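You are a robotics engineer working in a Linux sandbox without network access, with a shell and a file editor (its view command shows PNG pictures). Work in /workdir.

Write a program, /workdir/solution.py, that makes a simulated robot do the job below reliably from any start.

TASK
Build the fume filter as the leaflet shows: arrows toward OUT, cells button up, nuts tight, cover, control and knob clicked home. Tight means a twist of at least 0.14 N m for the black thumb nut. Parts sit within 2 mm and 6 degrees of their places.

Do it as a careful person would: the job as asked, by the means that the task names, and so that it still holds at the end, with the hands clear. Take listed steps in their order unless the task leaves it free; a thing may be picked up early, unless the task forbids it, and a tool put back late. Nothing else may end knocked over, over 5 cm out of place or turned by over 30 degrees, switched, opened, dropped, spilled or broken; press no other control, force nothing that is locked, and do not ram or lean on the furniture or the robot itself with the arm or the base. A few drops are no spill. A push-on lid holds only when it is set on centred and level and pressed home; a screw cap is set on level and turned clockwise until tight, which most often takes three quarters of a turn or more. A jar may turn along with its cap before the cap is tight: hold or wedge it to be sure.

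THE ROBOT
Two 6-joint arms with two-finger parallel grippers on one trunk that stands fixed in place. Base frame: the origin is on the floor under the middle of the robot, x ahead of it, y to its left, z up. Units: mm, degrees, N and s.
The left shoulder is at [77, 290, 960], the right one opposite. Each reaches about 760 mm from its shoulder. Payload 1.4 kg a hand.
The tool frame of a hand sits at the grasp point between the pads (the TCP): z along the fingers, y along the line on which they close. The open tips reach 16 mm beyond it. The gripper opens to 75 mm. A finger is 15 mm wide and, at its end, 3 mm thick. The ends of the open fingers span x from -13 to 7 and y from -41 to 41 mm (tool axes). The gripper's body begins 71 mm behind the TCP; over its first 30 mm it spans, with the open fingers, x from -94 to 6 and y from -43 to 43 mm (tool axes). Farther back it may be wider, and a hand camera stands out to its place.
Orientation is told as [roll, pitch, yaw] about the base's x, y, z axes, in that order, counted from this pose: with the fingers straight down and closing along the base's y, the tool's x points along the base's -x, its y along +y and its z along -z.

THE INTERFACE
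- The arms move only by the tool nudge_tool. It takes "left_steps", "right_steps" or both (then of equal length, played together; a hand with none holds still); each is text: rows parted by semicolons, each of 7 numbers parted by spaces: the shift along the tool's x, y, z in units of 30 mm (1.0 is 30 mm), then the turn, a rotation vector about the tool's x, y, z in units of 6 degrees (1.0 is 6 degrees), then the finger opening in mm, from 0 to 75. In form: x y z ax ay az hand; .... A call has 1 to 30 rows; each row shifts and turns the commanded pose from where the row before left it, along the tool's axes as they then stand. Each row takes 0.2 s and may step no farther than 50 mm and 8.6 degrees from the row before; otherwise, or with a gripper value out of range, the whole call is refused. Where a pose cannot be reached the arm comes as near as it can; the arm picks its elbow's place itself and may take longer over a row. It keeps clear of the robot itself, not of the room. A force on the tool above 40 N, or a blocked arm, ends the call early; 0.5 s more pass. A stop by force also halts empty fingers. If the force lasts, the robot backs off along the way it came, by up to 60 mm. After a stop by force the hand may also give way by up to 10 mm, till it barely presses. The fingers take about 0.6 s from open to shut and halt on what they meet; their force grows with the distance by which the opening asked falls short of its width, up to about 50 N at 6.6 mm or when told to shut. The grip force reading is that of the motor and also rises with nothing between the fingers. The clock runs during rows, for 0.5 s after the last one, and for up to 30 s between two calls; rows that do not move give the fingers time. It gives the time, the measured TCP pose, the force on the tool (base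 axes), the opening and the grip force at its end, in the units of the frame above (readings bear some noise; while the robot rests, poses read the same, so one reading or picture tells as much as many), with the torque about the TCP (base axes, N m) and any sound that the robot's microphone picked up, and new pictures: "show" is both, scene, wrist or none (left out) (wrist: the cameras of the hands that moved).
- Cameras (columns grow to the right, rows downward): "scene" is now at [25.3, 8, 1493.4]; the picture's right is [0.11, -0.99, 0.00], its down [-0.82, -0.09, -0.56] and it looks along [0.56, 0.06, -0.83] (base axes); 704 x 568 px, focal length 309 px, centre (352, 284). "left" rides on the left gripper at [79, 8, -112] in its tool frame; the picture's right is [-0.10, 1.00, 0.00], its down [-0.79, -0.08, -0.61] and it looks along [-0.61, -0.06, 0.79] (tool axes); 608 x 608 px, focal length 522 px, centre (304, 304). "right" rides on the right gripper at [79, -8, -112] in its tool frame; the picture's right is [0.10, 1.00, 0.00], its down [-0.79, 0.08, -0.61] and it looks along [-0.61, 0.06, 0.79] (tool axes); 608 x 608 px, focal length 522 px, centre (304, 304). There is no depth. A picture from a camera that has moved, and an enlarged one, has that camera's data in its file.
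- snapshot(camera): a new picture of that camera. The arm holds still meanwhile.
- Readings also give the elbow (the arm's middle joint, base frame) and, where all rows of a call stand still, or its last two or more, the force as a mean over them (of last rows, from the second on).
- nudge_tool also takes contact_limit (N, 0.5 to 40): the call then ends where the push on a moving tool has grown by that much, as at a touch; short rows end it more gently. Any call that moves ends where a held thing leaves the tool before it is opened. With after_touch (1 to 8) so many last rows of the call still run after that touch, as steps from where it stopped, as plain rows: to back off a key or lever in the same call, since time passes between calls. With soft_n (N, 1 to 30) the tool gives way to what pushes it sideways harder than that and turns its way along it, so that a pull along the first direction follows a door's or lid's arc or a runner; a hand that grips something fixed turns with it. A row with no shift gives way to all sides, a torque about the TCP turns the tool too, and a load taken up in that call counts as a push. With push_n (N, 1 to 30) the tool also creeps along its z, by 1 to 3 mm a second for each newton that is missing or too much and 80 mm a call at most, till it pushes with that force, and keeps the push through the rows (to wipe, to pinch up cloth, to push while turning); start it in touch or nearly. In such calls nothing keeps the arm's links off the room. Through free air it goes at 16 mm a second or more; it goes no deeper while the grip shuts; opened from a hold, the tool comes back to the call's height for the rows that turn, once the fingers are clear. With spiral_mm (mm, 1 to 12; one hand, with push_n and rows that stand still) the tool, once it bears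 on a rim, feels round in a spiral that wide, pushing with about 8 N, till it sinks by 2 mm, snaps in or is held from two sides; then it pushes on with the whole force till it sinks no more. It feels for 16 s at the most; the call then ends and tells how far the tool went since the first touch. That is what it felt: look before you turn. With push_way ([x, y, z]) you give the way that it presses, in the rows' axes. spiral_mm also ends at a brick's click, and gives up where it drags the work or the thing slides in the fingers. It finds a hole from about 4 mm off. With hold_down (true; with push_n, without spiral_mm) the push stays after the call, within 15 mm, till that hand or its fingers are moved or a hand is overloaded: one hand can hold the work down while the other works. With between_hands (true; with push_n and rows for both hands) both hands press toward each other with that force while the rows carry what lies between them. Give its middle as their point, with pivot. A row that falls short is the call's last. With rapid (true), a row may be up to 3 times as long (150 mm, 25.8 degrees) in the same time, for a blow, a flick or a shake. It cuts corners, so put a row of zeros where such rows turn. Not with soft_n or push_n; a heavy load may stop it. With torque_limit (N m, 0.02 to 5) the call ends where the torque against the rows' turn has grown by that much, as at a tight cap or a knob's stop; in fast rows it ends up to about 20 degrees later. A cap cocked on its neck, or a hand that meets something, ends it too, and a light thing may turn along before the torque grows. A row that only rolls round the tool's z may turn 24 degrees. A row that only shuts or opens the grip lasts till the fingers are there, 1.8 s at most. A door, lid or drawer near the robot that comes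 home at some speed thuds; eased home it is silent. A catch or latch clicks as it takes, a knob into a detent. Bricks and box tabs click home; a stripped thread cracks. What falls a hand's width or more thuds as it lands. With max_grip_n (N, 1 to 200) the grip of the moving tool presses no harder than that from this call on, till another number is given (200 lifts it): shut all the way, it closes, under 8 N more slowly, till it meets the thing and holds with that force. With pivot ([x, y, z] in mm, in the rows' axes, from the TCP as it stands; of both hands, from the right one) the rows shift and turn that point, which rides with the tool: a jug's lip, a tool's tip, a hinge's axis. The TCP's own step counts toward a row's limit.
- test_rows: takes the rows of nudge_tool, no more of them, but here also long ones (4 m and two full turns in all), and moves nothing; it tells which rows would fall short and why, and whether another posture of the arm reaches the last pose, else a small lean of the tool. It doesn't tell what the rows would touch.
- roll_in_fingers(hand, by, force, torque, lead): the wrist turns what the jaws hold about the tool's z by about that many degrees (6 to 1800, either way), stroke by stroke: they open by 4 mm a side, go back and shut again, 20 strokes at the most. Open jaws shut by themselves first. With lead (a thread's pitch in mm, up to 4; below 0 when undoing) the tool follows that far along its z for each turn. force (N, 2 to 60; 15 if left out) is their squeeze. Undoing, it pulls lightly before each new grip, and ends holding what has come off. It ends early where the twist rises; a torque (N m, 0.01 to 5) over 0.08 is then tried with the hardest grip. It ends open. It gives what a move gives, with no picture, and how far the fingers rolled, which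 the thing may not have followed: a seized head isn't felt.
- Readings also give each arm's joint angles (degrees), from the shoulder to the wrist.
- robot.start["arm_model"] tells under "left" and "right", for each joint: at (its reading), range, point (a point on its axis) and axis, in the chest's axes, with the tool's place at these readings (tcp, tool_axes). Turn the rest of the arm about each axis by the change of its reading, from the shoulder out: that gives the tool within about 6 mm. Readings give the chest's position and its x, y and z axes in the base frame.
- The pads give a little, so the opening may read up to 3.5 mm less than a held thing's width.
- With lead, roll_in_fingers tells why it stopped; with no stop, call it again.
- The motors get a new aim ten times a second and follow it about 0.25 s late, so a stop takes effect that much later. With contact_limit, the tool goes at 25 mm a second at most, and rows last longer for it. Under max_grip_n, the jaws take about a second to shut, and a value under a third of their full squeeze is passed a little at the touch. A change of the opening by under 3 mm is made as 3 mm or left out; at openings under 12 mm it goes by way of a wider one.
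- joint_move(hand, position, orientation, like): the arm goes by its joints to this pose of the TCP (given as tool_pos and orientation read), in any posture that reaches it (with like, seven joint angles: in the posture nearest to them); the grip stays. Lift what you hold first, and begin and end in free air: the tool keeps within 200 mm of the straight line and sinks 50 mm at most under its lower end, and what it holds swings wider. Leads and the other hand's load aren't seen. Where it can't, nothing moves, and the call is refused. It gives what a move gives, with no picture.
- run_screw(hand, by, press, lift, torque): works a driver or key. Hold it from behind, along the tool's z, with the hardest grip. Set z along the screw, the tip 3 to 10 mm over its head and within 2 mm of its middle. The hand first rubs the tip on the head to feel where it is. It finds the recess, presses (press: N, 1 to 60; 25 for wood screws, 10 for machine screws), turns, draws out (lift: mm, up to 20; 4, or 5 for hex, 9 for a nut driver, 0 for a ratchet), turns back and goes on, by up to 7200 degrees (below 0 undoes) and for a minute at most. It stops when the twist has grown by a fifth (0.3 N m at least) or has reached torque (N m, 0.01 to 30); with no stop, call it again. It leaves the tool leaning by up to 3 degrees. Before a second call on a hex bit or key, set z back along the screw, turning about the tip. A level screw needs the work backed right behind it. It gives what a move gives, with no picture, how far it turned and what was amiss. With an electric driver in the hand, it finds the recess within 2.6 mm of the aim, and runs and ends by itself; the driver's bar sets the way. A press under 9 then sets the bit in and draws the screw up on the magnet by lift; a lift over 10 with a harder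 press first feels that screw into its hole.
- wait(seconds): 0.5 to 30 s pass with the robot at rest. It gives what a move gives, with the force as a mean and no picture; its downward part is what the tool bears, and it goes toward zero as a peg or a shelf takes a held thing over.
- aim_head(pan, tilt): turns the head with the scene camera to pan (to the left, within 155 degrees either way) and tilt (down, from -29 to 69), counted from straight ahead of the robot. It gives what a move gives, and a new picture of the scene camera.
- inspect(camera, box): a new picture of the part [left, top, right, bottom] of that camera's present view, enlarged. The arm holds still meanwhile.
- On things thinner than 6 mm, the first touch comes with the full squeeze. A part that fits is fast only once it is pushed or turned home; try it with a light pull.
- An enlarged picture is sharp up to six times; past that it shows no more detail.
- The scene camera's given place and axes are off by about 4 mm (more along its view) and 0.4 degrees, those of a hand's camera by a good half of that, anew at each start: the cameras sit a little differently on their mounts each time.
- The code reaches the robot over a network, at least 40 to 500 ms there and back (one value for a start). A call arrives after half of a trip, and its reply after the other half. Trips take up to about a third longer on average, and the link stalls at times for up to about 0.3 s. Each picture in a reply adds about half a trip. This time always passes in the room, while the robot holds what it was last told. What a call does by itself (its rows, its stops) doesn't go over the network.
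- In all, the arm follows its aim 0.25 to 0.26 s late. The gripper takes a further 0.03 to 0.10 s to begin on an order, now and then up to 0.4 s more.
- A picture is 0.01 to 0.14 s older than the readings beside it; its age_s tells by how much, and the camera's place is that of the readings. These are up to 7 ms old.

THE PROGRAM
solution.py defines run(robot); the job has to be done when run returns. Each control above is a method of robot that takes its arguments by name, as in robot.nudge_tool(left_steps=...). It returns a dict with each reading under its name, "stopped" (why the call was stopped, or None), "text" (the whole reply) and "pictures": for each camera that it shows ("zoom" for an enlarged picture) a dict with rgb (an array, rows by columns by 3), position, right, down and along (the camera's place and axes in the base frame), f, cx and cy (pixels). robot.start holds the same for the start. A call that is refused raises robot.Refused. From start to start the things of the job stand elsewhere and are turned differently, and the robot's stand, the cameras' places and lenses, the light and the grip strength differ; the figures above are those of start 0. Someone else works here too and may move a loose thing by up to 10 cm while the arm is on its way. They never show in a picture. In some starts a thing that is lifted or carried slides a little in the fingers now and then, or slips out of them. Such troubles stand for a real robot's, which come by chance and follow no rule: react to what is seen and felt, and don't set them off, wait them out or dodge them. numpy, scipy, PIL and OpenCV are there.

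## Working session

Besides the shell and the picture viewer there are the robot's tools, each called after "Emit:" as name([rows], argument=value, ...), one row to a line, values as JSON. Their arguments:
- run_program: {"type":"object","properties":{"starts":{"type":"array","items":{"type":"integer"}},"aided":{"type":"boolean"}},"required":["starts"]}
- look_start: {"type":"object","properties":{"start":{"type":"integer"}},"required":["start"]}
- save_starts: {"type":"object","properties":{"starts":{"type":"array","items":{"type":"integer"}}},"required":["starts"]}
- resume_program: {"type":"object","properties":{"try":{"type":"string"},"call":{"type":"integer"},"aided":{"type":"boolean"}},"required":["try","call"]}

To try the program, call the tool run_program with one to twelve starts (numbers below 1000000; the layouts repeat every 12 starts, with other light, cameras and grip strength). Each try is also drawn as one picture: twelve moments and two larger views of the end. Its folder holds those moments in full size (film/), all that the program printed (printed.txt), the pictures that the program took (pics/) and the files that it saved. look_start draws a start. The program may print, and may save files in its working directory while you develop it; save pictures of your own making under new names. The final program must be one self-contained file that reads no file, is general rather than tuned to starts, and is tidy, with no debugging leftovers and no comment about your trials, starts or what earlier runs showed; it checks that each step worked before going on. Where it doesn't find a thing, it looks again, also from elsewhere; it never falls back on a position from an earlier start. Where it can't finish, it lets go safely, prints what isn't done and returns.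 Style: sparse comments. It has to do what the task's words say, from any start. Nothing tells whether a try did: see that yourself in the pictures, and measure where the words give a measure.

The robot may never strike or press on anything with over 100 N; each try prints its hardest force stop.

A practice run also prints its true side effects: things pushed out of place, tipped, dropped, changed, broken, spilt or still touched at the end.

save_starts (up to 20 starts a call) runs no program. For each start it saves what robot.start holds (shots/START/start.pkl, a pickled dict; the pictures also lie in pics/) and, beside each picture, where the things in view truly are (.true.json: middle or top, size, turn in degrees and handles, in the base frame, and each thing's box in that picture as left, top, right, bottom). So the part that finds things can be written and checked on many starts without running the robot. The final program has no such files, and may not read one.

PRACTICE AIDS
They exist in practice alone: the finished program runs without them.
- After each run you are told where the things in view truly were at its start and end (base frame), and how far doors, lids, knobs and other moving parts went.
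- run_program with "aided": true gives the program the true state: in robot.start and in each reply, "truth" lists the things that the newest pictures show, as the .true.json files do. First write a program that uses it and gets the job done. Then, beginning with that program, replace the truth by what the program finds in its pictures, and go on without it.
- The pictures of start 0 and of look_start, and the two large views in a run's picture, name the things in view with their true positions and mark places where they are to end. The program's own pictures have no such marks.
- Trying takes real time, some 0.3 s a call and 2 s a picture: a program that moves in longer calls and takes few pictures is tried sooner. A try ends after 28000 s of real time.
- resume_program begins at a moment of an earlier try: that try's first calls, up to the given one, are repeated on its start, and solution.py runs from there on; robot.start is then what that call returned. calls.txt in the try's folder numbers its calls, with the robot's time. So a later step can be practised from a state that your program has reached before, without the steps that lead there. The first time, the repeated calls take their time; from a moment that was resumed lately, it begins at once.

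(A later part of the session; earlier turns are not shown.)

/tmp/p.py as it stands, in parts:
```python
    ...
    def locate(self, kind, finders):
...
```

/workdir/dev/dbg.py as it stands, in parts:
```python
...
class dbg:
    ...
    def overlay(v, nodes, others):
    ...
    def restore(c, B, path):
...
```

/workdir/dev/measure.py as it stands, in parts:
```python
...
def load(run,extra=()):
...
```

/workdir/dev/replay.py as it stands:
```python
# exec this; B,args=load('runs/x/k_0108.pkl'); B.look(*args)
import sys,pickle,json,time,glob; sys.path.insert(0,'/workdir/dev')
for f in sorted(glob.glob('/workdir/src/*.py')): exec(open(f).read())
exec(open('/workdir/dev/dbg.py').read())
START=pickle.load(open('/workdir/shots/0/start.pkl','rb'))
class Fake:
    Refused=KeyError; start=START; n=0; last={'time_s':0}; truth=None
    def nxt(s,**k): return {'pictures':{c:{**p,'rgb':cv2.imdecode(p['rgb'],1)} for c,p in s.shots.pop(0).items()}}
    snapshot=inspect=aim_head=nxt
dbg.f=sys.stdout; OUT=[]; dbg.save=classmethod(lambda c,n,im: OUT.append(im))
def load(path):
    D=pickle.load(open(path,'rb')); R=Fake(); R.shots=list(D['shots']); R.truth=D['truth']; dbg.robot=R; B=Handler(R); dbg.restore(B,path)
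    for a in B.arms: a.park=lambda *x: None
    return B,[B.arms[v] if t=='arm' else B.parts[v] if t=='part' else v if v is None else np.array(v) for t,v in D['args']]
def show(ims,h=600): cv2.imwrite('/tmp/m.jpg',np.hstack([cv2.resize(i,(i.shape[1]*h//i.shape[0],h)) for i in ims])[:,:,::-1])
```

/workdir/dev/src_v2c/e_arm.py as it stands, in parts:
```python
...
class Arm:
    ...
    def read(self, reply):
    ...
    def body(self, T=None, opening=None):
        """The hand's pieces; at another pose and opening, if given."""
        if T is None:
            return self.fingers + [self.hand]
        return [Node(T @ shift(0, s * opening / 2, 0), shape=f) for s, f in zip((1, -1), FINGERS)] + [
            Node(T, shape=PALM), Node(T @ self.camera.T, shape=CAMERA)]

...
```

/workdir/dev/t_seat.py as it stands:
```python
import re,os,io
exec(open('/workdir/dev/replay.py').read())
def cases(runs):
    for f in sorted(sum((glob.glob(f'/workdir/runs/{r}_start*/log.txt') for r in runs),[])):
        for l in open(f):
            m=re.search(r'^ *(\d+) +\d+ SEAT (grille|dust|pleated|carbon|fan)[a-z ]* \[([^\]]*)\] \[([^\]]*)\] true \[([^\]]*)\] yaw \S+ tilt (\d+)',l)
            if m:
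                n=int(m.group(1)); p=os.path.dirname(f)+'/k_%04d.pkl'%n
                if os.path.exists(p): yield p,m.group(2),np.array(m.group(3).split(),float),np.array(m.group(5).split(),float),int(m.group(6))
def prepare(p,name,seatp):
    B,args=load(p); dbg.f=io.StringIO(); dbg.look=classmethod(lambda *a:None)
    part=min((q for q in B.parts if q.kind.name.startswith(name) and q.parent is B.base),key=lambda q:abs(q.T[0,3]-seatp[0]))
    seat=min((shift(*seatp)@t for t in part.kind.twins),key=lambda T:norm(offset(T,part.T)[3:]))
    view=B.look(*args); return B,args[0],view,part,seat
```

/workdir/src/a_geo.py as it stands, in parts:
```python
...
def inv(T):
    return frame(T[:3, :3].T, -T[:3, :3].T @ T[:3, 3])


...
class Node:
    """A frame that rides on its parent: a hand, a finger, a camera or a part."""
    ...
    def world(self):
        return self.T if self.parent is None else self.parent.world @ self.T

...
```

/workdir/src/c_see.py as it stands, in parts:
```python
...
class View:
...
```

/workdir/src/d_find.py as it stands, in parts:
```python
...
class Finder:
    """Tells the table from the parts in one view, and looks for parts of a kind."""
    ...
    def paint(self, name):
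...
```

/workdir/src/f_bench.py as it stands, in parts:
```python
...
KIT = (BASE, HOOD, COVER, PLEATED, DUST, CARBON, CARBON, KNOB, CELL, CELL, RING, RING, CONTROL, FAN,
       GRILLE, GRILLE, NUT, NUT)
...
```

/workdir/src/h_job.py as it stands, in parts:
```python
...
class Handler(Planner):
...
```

```bash
cd /workdir; cat > dev/t_study.py <<'E'
exec(open('/workdir/dev/t_seat.py').read())
def restudy(p):
    D=pickle.load(open(p,'rb')); R=Fake(); dbg.robot=R; B=Handler(R); dbg.restore(B,p); kind={k.name:k for k in KIT}[D['kind']]; B.lost[kind]=D['lost']; F=[]
    for pic,T,blind in D['views']:
        v=View({**pic,'rgb':cv2.imdecode(pic['rgb'],1)},Node(T,B.base)); arm=B.arms[0]
        hand=v.camera.world@inv(B.arms[len(F)//2].camera.T); f=Finder(v,B.level,B.arms[len(F)//2].body(hand,75)[:3],B.parts); F.append(f)
    return B,kind,F,D['true']
E
cat > /tmp/g.py <<'E'
exec(open('/workdir/dev/t_study.py').read())
rows=[]
for p in sys.argv[1:]:
    B,kind,F,true=restudy('runs/'+p+'.pkl'); n=len(B.parts); dbg.f=io.StringIO(); w=B.welcome; got=[]
    B.locate(kind,F); print(p,true,dbg.f.getvalue()[:260])
    ims=[dbg.overlay(f.view,B.parts[n:],B.parts) for f in F]
    for im,f in zip(ims,F): im[::2,::2][f.paint(kind.colour)[::2,::2]>.5]=(255,0,255)
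    rows.append(np.hstack([cv2.resize(i[:400],(400,263),interpolation=cv2.INTER_AREA) for i in ims]))
cv2.imwrite('/tmp/m.jpg',np.vstack(rows)[:,:,::-1])
E
python /tmp/g.py 055_start204/y_0477 055_start205/y_0536 055_start214/y_0654 055_start214/y_0231 055_start205/y_0928; awk '$1>=649 && $1<=664' runs/055_start204/log.txt | cut -c1-170; awk '$1>=469 && $1<=500' runs/055_start209/log.txt | cut -c1-190
```

```text
055_start204/y_0477 [([46.0, -39.0, 22.0], 90)]  477     0   fillings [0.9 0.9 0.9 0.8]
 477     0   studied speed control 0.54 [ 45.4 -43.7  21.2] [ 0.3 -1.   0. ] [2.2 4.  4.  2.2 2.3 2.  2.5 1.8 3.9 2.4 2.1 2.3 2.7 2.3 2.1 2.5 2.2 2.  2.2 2.3 1.3 5.4 1.9]

055_start205/y_0536 []  536     0   fillings [0.5 0.5 0.4 0.4]
 536     0   studied speed control 0.38 [ 42.3 -38.7  24.4] [ 0.7  0.7 -0. ] [1.5 2.4 1.5 2.  2.1 1.7 1.6 2.1 1.5 1.6 1.4 1.2 1.8 1.6 1.7 1.3 2.2 1.5 1.9 3.8 2.5 1.9 1.5]

055_start214/y_0654 [([17.0, 29.0, 67.0], 180)]  654     0   fillings [2.2 2.2 2.2 1.6]
 654     0   studied thumb nut 0.39 [-49.9 -25.8  21. ] [-0.8  0.6 -0. ] [1.2 3.4 2.8 3.8 2.7 3.5 3.9 3.7 3.1 3.6 1.3 3.8 3.1 3.6 3.5 2.8 1.5 2.5 3.3 2.2 1.6 3.3 1.3]

055_start214/y_0231 [([-22.0, -39.0, 30.0], 69)]  231     0   fillings [3.2 3.2 3.1 3.1]
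 231     0   studied cell 0.65 [-22.7 -39.9  29.4] [ 0.9 -0.3  0.4] [2.5 6.1 6.4 3.8 6.3 6.5 6.4 6.4 3.7 6.3 4.3 4.5 3.  6.  6.4 4.2 6.3 6.4 6.4 3.6 6.3 6.4 4.6]

055_start205/y_0928 [([-0.0, 52.0, 81.0], 0)]  928     0   fillings [1.8 1.7 1.7 1.2]
 928     0   studied thumb nut 0.40 [-50.9 -26.1  15.4] [0.6 0.8 0.1] [1.6 0.7 2.6 1.7 3.2 2.4 3.8 4.  3.6 0.9 3.1 3.9 3.2 1.7 2.2 2.6 0.4 0.2 2.1 1.5 1.5 1.2 1. ]

 649  1427   look r [-0.1 -0.1 -1.2  0.   0.  -0. ] base:0.61 cell:0.92
 649  1427 STUDY speed control [([46.0, -39.0, 22.0], 90)]
 649  1427   fillings [0.9 0.9 0.9 0.8]
 649  1427   studied speed control 0.54 [ 45.5 -43.6  21. ] [-0.3  1.   0. ] [2.3 2.9 2.4 2.  3.  2.7 2.8 2.5 2.5 4.2 2.6 4.2 2.5 4.2 1.8 1.6 3.7 5.4 2.6 2.6 2.4 2.8 2. ]
 649  1427 stage speed control [ 45.5 -43.6  21. ] right 8.57 30.00 20.13
 652  1438   look r [-0.2  0.4 -0.9  0.1 -0.2 -0. ] base:0.63 cell:0.80 spee:0.62
 656  1447   settle [-2.2  0.5 -1.2] 0.71 [ 0.2  0.1  0.1  0.1 -0.3  0.2] [ 48.  50.  79.  67.  98. -85.]
 657  1447   look r [ 0.1  0.2  0.1  0.1 -0.1  0. ] base:0.74 cell:0.90 spee:0.66
 657  1447  landed [-2.   1.1 -0.9  0.1  0.   0.1] 0.64
 660  1453  take speed control [-1.1  0.6 -2.4  0.   0.1  0.1]
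 662  1461  gap 33.50 30.00 28.20
 664  1464 CHANGED the speed control was not gripped
 469   829   settle [-2.8  1.9 -2.9] 0.84 [ 0.1  0.1  0.3  0.2  0.2 -0.1] [45. 46. 66. 40. 91.  1.]
 469   829 DROP fall hood 21.29 [-2.5  0.1]
 476   836   look l [ 0.1 -0.1 -0.1  0.1  0.5  0. ] base:0.35 hood:0.12[ 1.2 -1.4 -0.5  1.4 -0.8  1.6] cell:0.87[-0.4  1.1  0.5  0.  -0.6  1.8] damp:0.21[ 2.9 -4.1  0.  -0.  -0.  -0. ] damp:
 476   836 CHANGED the base is not where it was
 483   847   base? 0 0.41 [-0.7  0.5 -0.1 -0.  -0.  -0.5]
 483   847   base? 0 0.39 [11.5 -1.3 -0.1  0.  -0.  -0. ]
 483   847   base? 0 0.39 [11.5 -1.3 -0.1  0.  -0.  -0. ]
 483   847 survey level 745.74 missing [] real 565
 483   847 TILTED [('filter hood', [2.0, 7.0, 74.0], 0)]
 486   866   look l [0.1 0.4 0.8 0.  0.5 0.1] base:0.40 hood:0.14 cell:0.88[-0.4  0.3  0.1 -0.  -0.8  2.2] damp:0.28[ -1.4 -11.5   0.   -0.   -0.    0. ] damp:0.22[ 3.3 -0.5  0.  -0.  -0.  -
 486   866    sits 0.42 [ 1.5 -0.8 23.3 -0.3 -0.6 -0.1] 0.41
 486   866 SEAT hood [ 0.  10.  50.1] [ 1.5 -0.8 23.3 -0.3 -0.6 -0.1] true [ 1.7  7.  74. ] yaw 0.00 tilt 0 [790.0, 837.0] real 572
 486   866 NOT HOME hood
 493   877   base? 0 0.51 [-0.4 -0.5  0.   0.   0.  -0.2]
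 493   877   base? 0 0.51 [-0.4 -0.5  0.   0.   0.  -0.2]
 493   877   base? 0 0.51 [-0.4 -0.5  0.   0.   0.  -0.2]
 494   877   refound hood [457.  -67.8 782.9] [-0.2  0.5 -0.8] 0.60 (array([460.1, -66.6, 780.9]), array([-0.2,  0.4, -0.9]), 0.55)
 494   877 survey level 745.74 missing ['hood'] real 605
 494   877 TILTED [('filter hood', [2.0, 7.0, 74.0], 0)]
 498   907   look l [-0.2  0.1  0.1 -0.1 -0.3  0. ] base:0.24 cell:0.62[-0.3 -0.4  0.  -0.4  0.2  2. ] damp:0.89 spee:0.35
 498   907 CHANGED the base is not where it was
```

View /tmp/m.jpg

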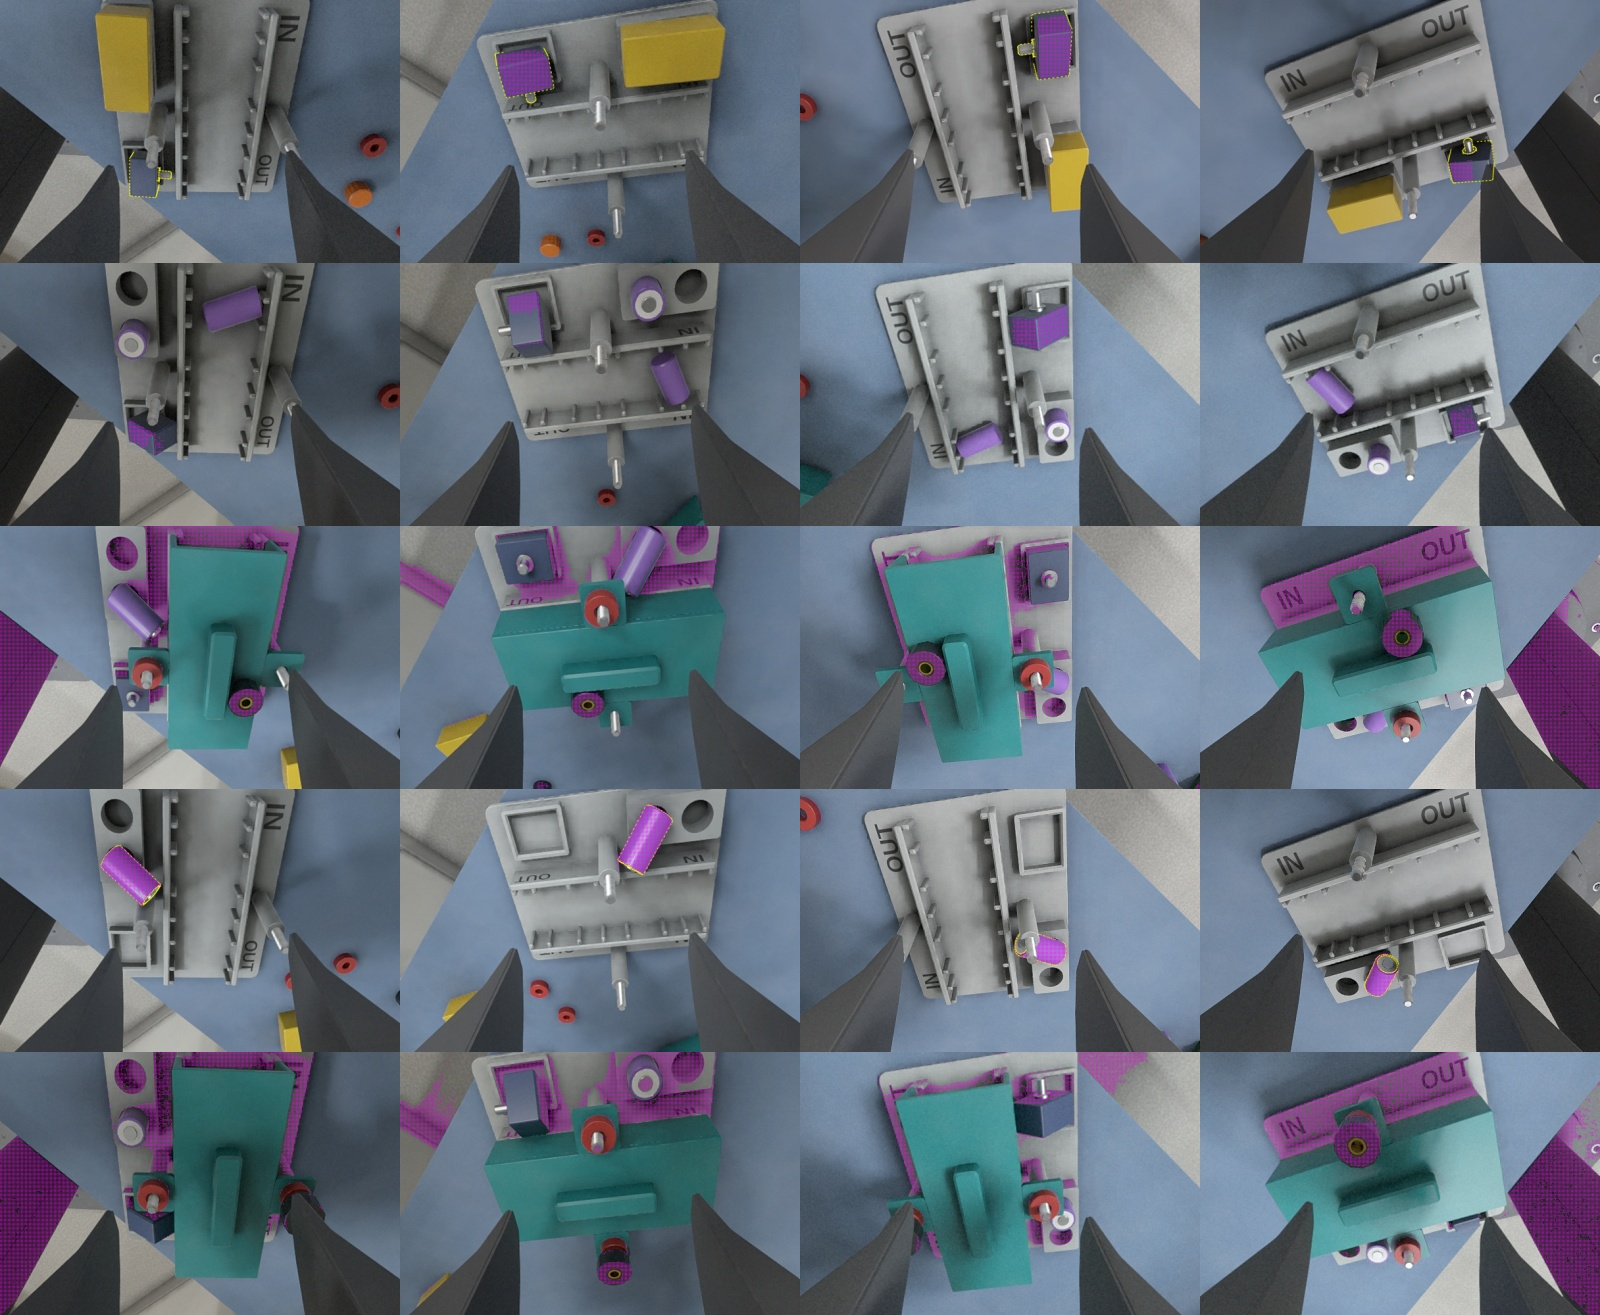

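```bash
cd /workdir; wc -l src/*.py; ls dev; ls runs | tail -20
```

```text
   207 src/a_geo.py
   136 src/b_parts.py
   154 src/c_see.py
   184 src/d_find.py
   388 src/e_arm.py
   355 src/f_bench.py
   230 src/g_plan.py
   450 src/h_job.py
  2104 total
ba.py
ba_base.py
ba_base2.py
build.py
calls.py
data.py
dbg.py
dims.py
ed.py
final_v2.py
fing.py
grid.py
kin.py
layouts.json
lib0.py
log.sh
measure.py
mont.py
par.pkl
plot.py
replay.py
shapes_par.py
src_v2
src_v2b
src_v2c
sum.sh
t_drop.py
t_fall.py
t_find.py
t_hood.py
t_hood2.py
t_hood3.py
t_jump.py
t_miss.py
t_nut.py
t_pan.py
t_plan.py
t_press.py
t_ring.py
t_room.py
t_seat.py
t_study.py
verify.py
x1.py
x10.py
x2.py
x3.py
x4.py
x5.py
x6.py
x7.py
x8.py
x9.py
051_start1022
051_start1023
052_start168
052_start170
052_start171
052_start173
052_start176
052_start177
053_start180
053_start184
053_start185
053_start189
054_start192
054_start195
054_start198
054_start203
055_start204
055_start205
055_start209
055_start214
```

```bash
cd /workdir; cat src/f_bench.py
```

```text
# ---------------------------------------------------------------- knowing the bench

KIT = (BASE, HOOD, COVER, PLEATED, DUST, CARBON, CARBON, KNOB, CELL, CELL, RING, RING, CONTROL, FAN,
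       GRILLE, GRILLE, NUT, NUT)
GRID = np.dstack(np.meshgrid(np.arange(200, 900, 5.0), np.arange(-620, 620, 5.0), indexing='ij'))
SURE = 0.85
# how freely a fit may shift (mm) and turn (degrees) a part
SEATED, GUIDED = (0.4, 0.4, 0.3, 0.4, 0.4, 0.6), (0.15, 0.15, 3, 0.5, 0.5, 0.5)
ASKEW, LYING = (2, 2, 4, 3, 3, 3), (2.5, 2.5, 0.05, 0.05, 0.05, 2.5)
HIDDEN = (0.5, 0.5, 0.05, 0.05, 0.05, 0.3)
HELD, SLID = (0.6, 0.3, 0.6, 0.7, 0.8, 0.7), (1.5, 0.3, 1.5, 0.7, 2.5, 0.7)


class Bench:
    """Keeps track of where every part is."""

    def __init__(self, robot):
        self.robot = robot
        self.arms = [Arm(robot, side) for side in ('left', 'right')]
        self.parts, self.lost, self.missed, self.stale = [], {}, [], False
        self.base, self.room, self.whole = None, None, None
        self.level = robot.start['chest position'][2] - 220

    @property
    def floor(self):
        return self.level + 100

    @property
    def steps(self):
        """What is left to do."""
        return [step for step in STEPS if not any(p.step is step and p.tight for p in self.parts)]

    def buried(self, step):
        """Whether a later part lies over the step's seat."""
        return any(p.step and p.step.covers(step) for p in self.parts)

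    def turn_to(self, arm, opening):
        """Gives the bench over to this arm."""
        for other in self.arms:
            if other is not arm and not other.parked:
                other.park(self.floor)
        arm.opening, arm.parked = min(opening, 75), False

    def loose(self, kind=None):
        return [p for p in self.parts if p.parent is None and p is not self.base and kind in (None, p.kind)]

    def forget(self, part):
        self.parts.remove(part)
        self.lost[part.kind] = part.world

    def welcome(self, part, views, arms):
        """Takes in a part that has turned up. A panel has most likely tumbled no farther than it had to."""
        if part.kind in PANELS and part.kind in self.lost:
            part.T = part.T @ min(ROLLS, key=lambda A: norm(offset(self.lost[part.kind], part.world @ A)[3:]))
        self.parts.append(part)
        for view in views:
            view.orient(part, self.parts + arms)
        return part

    def overview(self):
        """The bench as the head sees it, joined from two enlarged pictures."""
        whole = self.robot.snapshot(camera='scene')['pictures']['scene']
        view = self.whole = View(whole, Node(camera_frame(whole)))
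        (_, bottom), (_, top), (middle, _) = view.project(np.array(
            [(240, 0, self.level), (820, 0, self.level + 50), (450, 30, self.level)]))[0]
        width = (bottom - top) * view.size[0] / view.size[1]
        a, b = (self.robot.inspect(camera='scene', box=[float(v) for v in (left, top, left + width, bottom)])
                ['pictures']['zoom'] for left in (middle - width, middle))
        return View({**a, 'rgb': np.hstack([a['rgb'], b['rgb']])}, Node(camera_frame(a)))

    def closeup(self, point, width):
        """An enlarged picture of the head camera, about width mm across."""
        u, depth = self.whole.project(point)
        half = width / 2 * self.whole.f / depth * self.whole.size / self.whole.size[0]
        u = np.clip(u, half, self.whole.size - half)
        picture = self.robot.inspect(camera='scene', box=np.r_[u - half, u + half].tolist())['pictures']['zoom']
        return View(picture, Node(camera_frame(picture)))

    def survey(self):
        for arm in self.arms:
            arm.park(self.floor)
        if self.base is None:
            self.robot.aim_head(pan=0, tilt=54)
        view = self.overview()
        hands = [n for arm in self.arms for n in arm.body() + [arm.camera]]
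        finder = Finder(view, self.level, hands)
        if self.base is None:
            self.base = finder.find(BASE, [], False)
            if self.base is None:
                raise Changed('the base is not to be seen')
            fit([view], [self.base], {self.base: (15, 15, 15, 0.05, 0.05, 2)}, hands, (1.5, 1, 1, 0.7, 0.7, 0.5))
            finder.level = self.level = self.base.T[2, 3]
            self.parts = [self.base]
        else:
            self.follow_base(finder)
        self.recheck(finder)
        self.search(finder)
        for part in self.loose():
            view.orient(part, self.parts + hands)
        if self.room is None:
            self.map_table(finder)
        if self.missed:
            self.audit(finder)
        self.stale = False
        dbg.survey(self, view)  #D

    def follow_base(self, finder):
        """Finds the base again, with all that is built on it."""
        view, base, start = finder.view, self.base, self.base.T
        built = [p for p in self.parts if base in p.chain()]
        others, results = built + finder.arms, []
        for yaw, reach in [(0, 4), *itertools.product(range(-32, 33, 4), (48, 150)), (None, 4)]:
            if yaw is None and not (found := finder.find(BASE, [], False)):
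                break
            base.T = found.T if yaw is None else start @ turn(2, yaw)
            u, n = (np.vstack([view.normals(p, view.contour(p, others))[k] for p in built])[::2] for k in (1, 2))
            miss = view.best_shift(u, n, reach)[0]
            miss += view.best_shift(u + miss, n, reach // 8 + 1)[0]
            base.T = frame(base.T[:3, :3], view.on_level(view.project(base.T[:3, 3])[0] + miss, self.level))
            fit([view], built, {base: (5, 5, 0.05, 0.05, 0.05, 4)}, others, (3, 2, 1.5, 1, 0.7, 0.7))
            shares, counts = np.array([view.support(p, others, 1.0) for p in built]).T
            results.append((shares @ counts / (counts.sum() + 1), base.T))
            dbg.say('  base?', yaw, results[-1][0], offset(start, base.T)) if yaw == 0 else None  #D
            if results[0][0] > 0.6:
                break
        base.T = max(results, key=lambda r: r[0])[1]

    def recheck(self, finder):
        """Forgets the loose parts that are gone from their places."""
        for part in self.loose():
            trial = Part(part.kind, part.T)
            others = [p for p in self.parts if p is not part]
            if len(finder.view.contour(part, others + finder.arms)) < 0.4 * len(finder.view.contour(part, [])):
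                continue
            fit([finder.view], [trial], {trial: (3, 3, 0.05, 0.1, 0.1, 3)}, others + finder.arms, (2, 1.5, 1, 0.7))
            if finder.merit(trial, finder.paint(part.kind.colour), others) < 0.55:
                self.forget(part)
            elif norm(offset(part.T, trial.T)) > 4:
                part.T = trial.T

    def missing(self):
        kinds = list(KIT)
        for part in self.parts:
            kinds.remove(part.kind)
        return kinds

    def search(self, finder):
        """At first all parts stand upright. What turns up later may have fallen, and is looked at more closely."""
        if self.room is None:
            for kind in self.missing():
                if (part := finder.find(kind, self.parts, False)) and part.merit > 0.75:
                    self.parts.append(part)
        for kind in self.missing():
            self.spot(kind, finder)

    def spot(self, kind, finder):
        """Searches the head's view for a part that is not known yet."""
        refuted = []
        while len(refuted) < 3 and (rough := finder.find(kind, self.parts + refuted, True)):
            near = Finder(self.closeup(rough.T[:3, 3], 330), self.level, finder.arms)
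            part = near.find(kind, self.parts, True)
            dbg.say('  refound', kind.name, rough.T[:3, 3], rough.T[2, :3], rough.merit, part and (part.T[:3, 3], part.T[2, :3], round(float(part.merit), 2)))  #D
            if part and part.merit > SURE:
                return self.welcome(part, [near.view], finder.arms)
            refuted.append(rough)
        return None

    def look_around(self, kind):
        """Searches with the hand cameras for a part that the head does not see."""
        dbg.say('look around', kind.name)  #D
        for x, y, roll in itertools.product((420, 540), (100, -200, 330), (0, -60, 60)):
            arm = self.arms[y < 0]
            self.turn_to(arm, 75)
            arm.travel(arm.upright(np.array([x, y, self.level + 150]), roll), self.floor)
            finder = Finder(self.look(arm, None), self.level, arm.body())
            if (part := finder.find(kind, self.parts, True)) and part.merit > SURE:
                return self.welcome(part, [finder.view], arm.body())
        return None

    def study(self, kind):
        """Looks at the base from four sides for a part that has come to lie on it."""
        finders = []
        for arm, roll in zip(np.repeat(self.arms, 2), (-80, 0, 0, 80)):
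            self.turn_to(arm, 75)
            arm.travel(arm.upright(self.base.T[:3, 3] + 135 * UP, roll) @ shift(30, 0, 0), self.floor)
            finders.append(Finder(self.look(arm, self.base), self.level, arm.body(), self.parts))
            finders[-1].view.camera = Node(inv(self.base.T) @ arm.camera.world, self.base)
        dbg.study(self, kind, finders)  #D
        self.locate(kind, finders)

    def locate(self, kind, finders):
        views, part, results = [f.view for f in finders], Part(kind, np.eye(4)), []
        part.parent = self.base
        guesses = fillings(kind, evidence(finders, kind, self.base, self.parts))
        for part.T in [inv(self.base.T) @ self.lost[kind]] + guesses[:8] + guesses[8:120:8]:
            fit(views, [part], {part: (3, 3, 3, 6, 6, 6)}, self.parts, (4, 3, 3, 2, 2, 1.5, 1, 0.7, 0.5))
            shares, counts = np.array([view.support(part, self.parts) for view in views]).T
            results.append((shares @ counts / (counts.sum() + 30), part.T))
        merit, part.T = max(results, key=lambda r: r[0])
        dbg.say('  studied', kind.name, merit, part.T[:3, 3], part.T[2, :3], np.array([r[0] for r in results]) * 10)  #D
        if merit > 0.45:
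            self.welcome(part, views, [])

    def unseen(self, parts):
        """Those of the built-in parts that the head does not see in their places."""
        view, start = self.closeup(self.base.T[:3, 3] + 40 * UP, 260), self.base.T
        built = [p for p in self.parts if self.base in p.chain()]
        fit([view], built, {self.base: (4, 4, 2, 0.5, 0.5, 2)}, self.parts, (3, 2, 1.5, 1, 0.7, 0.7))
        dbg.say('audit', [(p.kind.name[:5], *np.round(view.support(p, self.parts, 1.0), 2).tolist()) for p in parts])  #D
        shares = {p: view.support(p, self.parts, 1.0)[0] for p in parts}
        self.base.T = start
        return sorted((p for p in parts if shares[p] < 0.5), key=shares.get)

    def audit(self, finder):
        """Forgets the built-in parts that are missed in their places and turn up elsewhere."""
        for part in self.unseen([p for p in self.parts if p in self.missed]):
            if self.spot(part.kind, finder) or not self.buried(part.step) and self.look_around(part.kind):
                dbg.say('STRAYED', part.kind.name)  #D
                self.forget(part)
        for part in self.missed:
            part.vouched = True
        self.missed = []

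    def map_table(self, finder):
        """For each point of the grid, how far it is from the table's edge and from things that are not parts."""
        u, _ = finder.view.project(np.dstack([GRID, np.full(GRID.shape[:2], self.level)]))
        top = (finder.table > 0.5) | (swell(covered(finder.view, self.parts), 6) > 0)
        top = cv2.remap(top.astype(np.uint8), u.astype(np.float32), None, cv2.INTER_NEAREST)
        self.room = 5 * cv2.distanceTransform(cv2.medianBlur(top, 3), cv2.DIST_L2, 5)

    def room_at(self, P):
        i, j = np.clip((P[..., :2] - GRID[0, 0]) / 5 + 0.5, 0, np.array(self.room.shape) - 1).astype(int).T
        return self.room[i, j]

    # looking with a hand

    def align(self, view, arm, seen, others, reach, rolls):
        """Turns the hand's pose about its camera till the parts lie roughly on their pictures."""
        C, back, trials = arm.camera.world, inv(arm.camera.T), []
        edges = [(p, view.contour(p, others)) for p in seen]
        for roll in rolls:
            arm.hand.T = C @ turn(2, roll) @ back
            u, n = (np.vstack([view.normals(p, E)[k] for p, E in edges]) for k in (1, 2))
            some = slice(None, None, len(u) // 400 + 1)
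            miss, score = view.best_shift(u[some], n[some], reach)
            miss = miss / view.f / DEG
            trials.append((score, C @ turn(2, roll) @ turn(0, miss[1]) @ turn(1, -miss[0]) @ back))
        arm.hand.T = max(trials, key=lambda t: t[0])[1]

    def freedom(self, part):
        return SEATED if part.parent else ASKEW if leans(part.T) else LYING

    def best_of(self, view, part, guesses, freedom, others, bonus=lambda: 0):
        """Fits the part from each guess and keeps the pose that the picture bears out best. Returns its score."""
        results = []
        for part.T in guesses:
            fit([view], [part], {part: freedom}, others, (3, 2, 1.5, 1, 0.7, 0.5))
            share, count = view.support(part, others)
            results.append((share * count / (count + 8) + bonus(), part.T))
        score, part.T = max(results, key=lambda r: r[0])
        return score

    def height(self, view, part, seat, others):
        """How high over its seat the picture shows the part; infinite if it is not in its guide."""
        def ends():  # of a panel that is seen edge on, mainly the short edges tell whether it stands on a corner
            return view.support(part, others, along=0)[0] if part.kind in PANELS else 0

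        parent, before = part.parent, inv(self.base.world) @ part.world
        part.attach(self.base)
        score = self.best_of(view, part, [raised(seat, h) for h in (0, 3, 6, 10, 15, 20)], GUIDED, others, ends)
        share, miss, level = view.support(part, others)[0], offset(seat, part.T), part.T
        dbg.say('   sits', share, miss, score)  #D
        guided = share >= 0.4 and miss[2] > -4 and norm(miss[:2]) < 1.8 and norm(miss[3:5]) < 4
        if guided and part.kind in PANELS and parent is self.base:
            on_corner = [raised(seat, 10) @ shift(0, -2 * s, 0) @ turn(0, s * roll)
                         for s in (1, -1) for roll in (10, 20, 32, 44)]
            gain = self.best_of(view, part, [level] + on_corner, ASKEW, others, ends) - score
            dbg.say('   askew', offset(seat, part.T), 'gain', gain)  #D
            guided = gain < 0.25 or norm(offset(seat, part.T)[3:]) < 7
        part.T = level if guided else before
        part.attach(parent)
        return miss[2] if guided else np.inf

    def check_load(self, view, load, others):
        """Finds how the load sits in the fingers. It is taken to have slid only where that fits clearly better."""
        start = load.T
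        fit([view], [load], {load: HELD}, others, (1, 0.7, 0.5))
        steady, share = load.T, view.support(load, others)[0]
        self.best_of(view, load, [start], SLID, others)
        if max(share, view.support(load, others)[0]) < 0.6:
            slides = itertools.product((0, -7, 7), (0,), (0, -8, 8, 16), (0,), (0, -12, 12, -25, 25), (0,))
            swings = [shift(0, 0, TIP - 5) @ turn(1, a) @ shift(0, 0, 5 - TIP) @ start for a in range(-60, 61, 8)]
            self.best_of(view, load, [moved(start, np.array(x)) for x in slides] + swings, SLID, others)
        if view.support(load, others)[0] < share + 0.08:
            load.T = steady

    def catch(self, view, part, others):
        """Searches the surroundings for a part on the table whose outline has not found its picture."""
        share, count = view.support(part, others)
        if share > 0.6 or count < 15:
            return False
        _, u, n, depth = view.normals(part, view.contour(part, others))
        miss, _ = view.best_shift(u, n, int(9 * view.f / depth.mean()))
        guess = frame(part.T[:3, :3], view.on_level(view.project(part.T[:3, 3])[0] + miss, part.T[2, 3]))
        self.best_of(view, part, [part.T] + [moved(guess, np.r_[[0] * 5, a]) for a in (0, -5, 5)], LYING, others)
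        return view.support(part, others)[0] > share + 0.15

    def look(self, arm, target, around=None):
        """Measures the hand, its load and the parts in view against each other."""
        view, load = arm.view(), arm.load
        doubt = arm.expect()
        others = self.parts + arm.body()
        seen = [p for p in self.parts if p in (target, load) or len(view.contour(p, others)) > 10
                and view.project(p.world[:3, 3])[0][1] < 0.72 * view.size[1]]
        prior = {n: n.T for n in seen + [arm.hand]} | {p: p.seat for p in seen if p.seat is not None}
        if load:
            self.check_load(view, load, others)
        unsure = bool(np.trace(doubt[3:, 3:]) > 1.5)
        if fixed := [p for p in seen if p is not load]:
            self.align(view, arm, fixed, others, *((72, (-4, -2, 0, 2, 4)) if unsure else (36, (-2, 0, 2))))
        free = {arm.hand: doubt} | {p: self.freedom(p) for p in fixed}
        if load and load.kind is HOOD and self.base in free:
            free[self.base] = HIDDEN
        C = fit([view], fixed, free, others, (4, 3, 3) * unsure + (2.5, 2, 1.5, 1, 0.7, 0.5), prior)
        loose = [p for p in seen if p in self.loose()]
        if any([self.catch(view, p, others) for p in loose]):
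            C = fit([view], fixed, free, others, (1.5, 1, 1, 0.7, 0.7, 0.5), prior)
        support = {p: view.support(p, others) for p in seen}
        dbg.look(self, arm, [view], seen, others, support, prior)  #D
        self.missed += [p for p, (share, count) in support.items() if p.step and share < 0.4 and count > 25]
        gone = [p for p, (share, count) in support.items() if not p.step
                and (share < 0.35 if p in (target, load) else share < 0.2 and count > 30 and not p.vouched)]
        for part in gone:
            self.stale = part.vouched = True
        if gone := [p for p in gone if target in loose or p in (target, load, self.base)]:
            for node, T in prior.items():
                node.T = T
            if target in gone and target not in (load, self.base):
                self.forget(target)
            raise Changed(f'the {gone[0].kind.name} is not where it was')
        arm.learn(C[arm.hand])
        if around is not None:
            view = arm.view(around, 100)
            before = {n: n.T for n in seen + [arm.hand]}  #D
            C = fit([view], seen, C | ({load: HELD} if load else {}), others, (0.6, 0.4, 0.3))
            dbg.look(self, arm, [view], seen, others, {target: view.support(target, others)}, before)  #D
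            arm.learn(C[arm.hand])
        for part in set(loose) - {target}:
            if support[part][0] < 0.7 or support[part][1] < 30 or norm(part.T[:2, 3] - arm.hand.T[:2, 3]) > 200:
                part.T = prior[part]
        if self.base in seen and (target in loose or norm(self.base.T[:2, 3] - arm.hand.T[:2, 3]) > 160):
            self.base.T = prior[self.base]
        if target in loose and view.orient(target, others):
            raise Changed(f'the {target.kind.name} faces another way')
        return view
```

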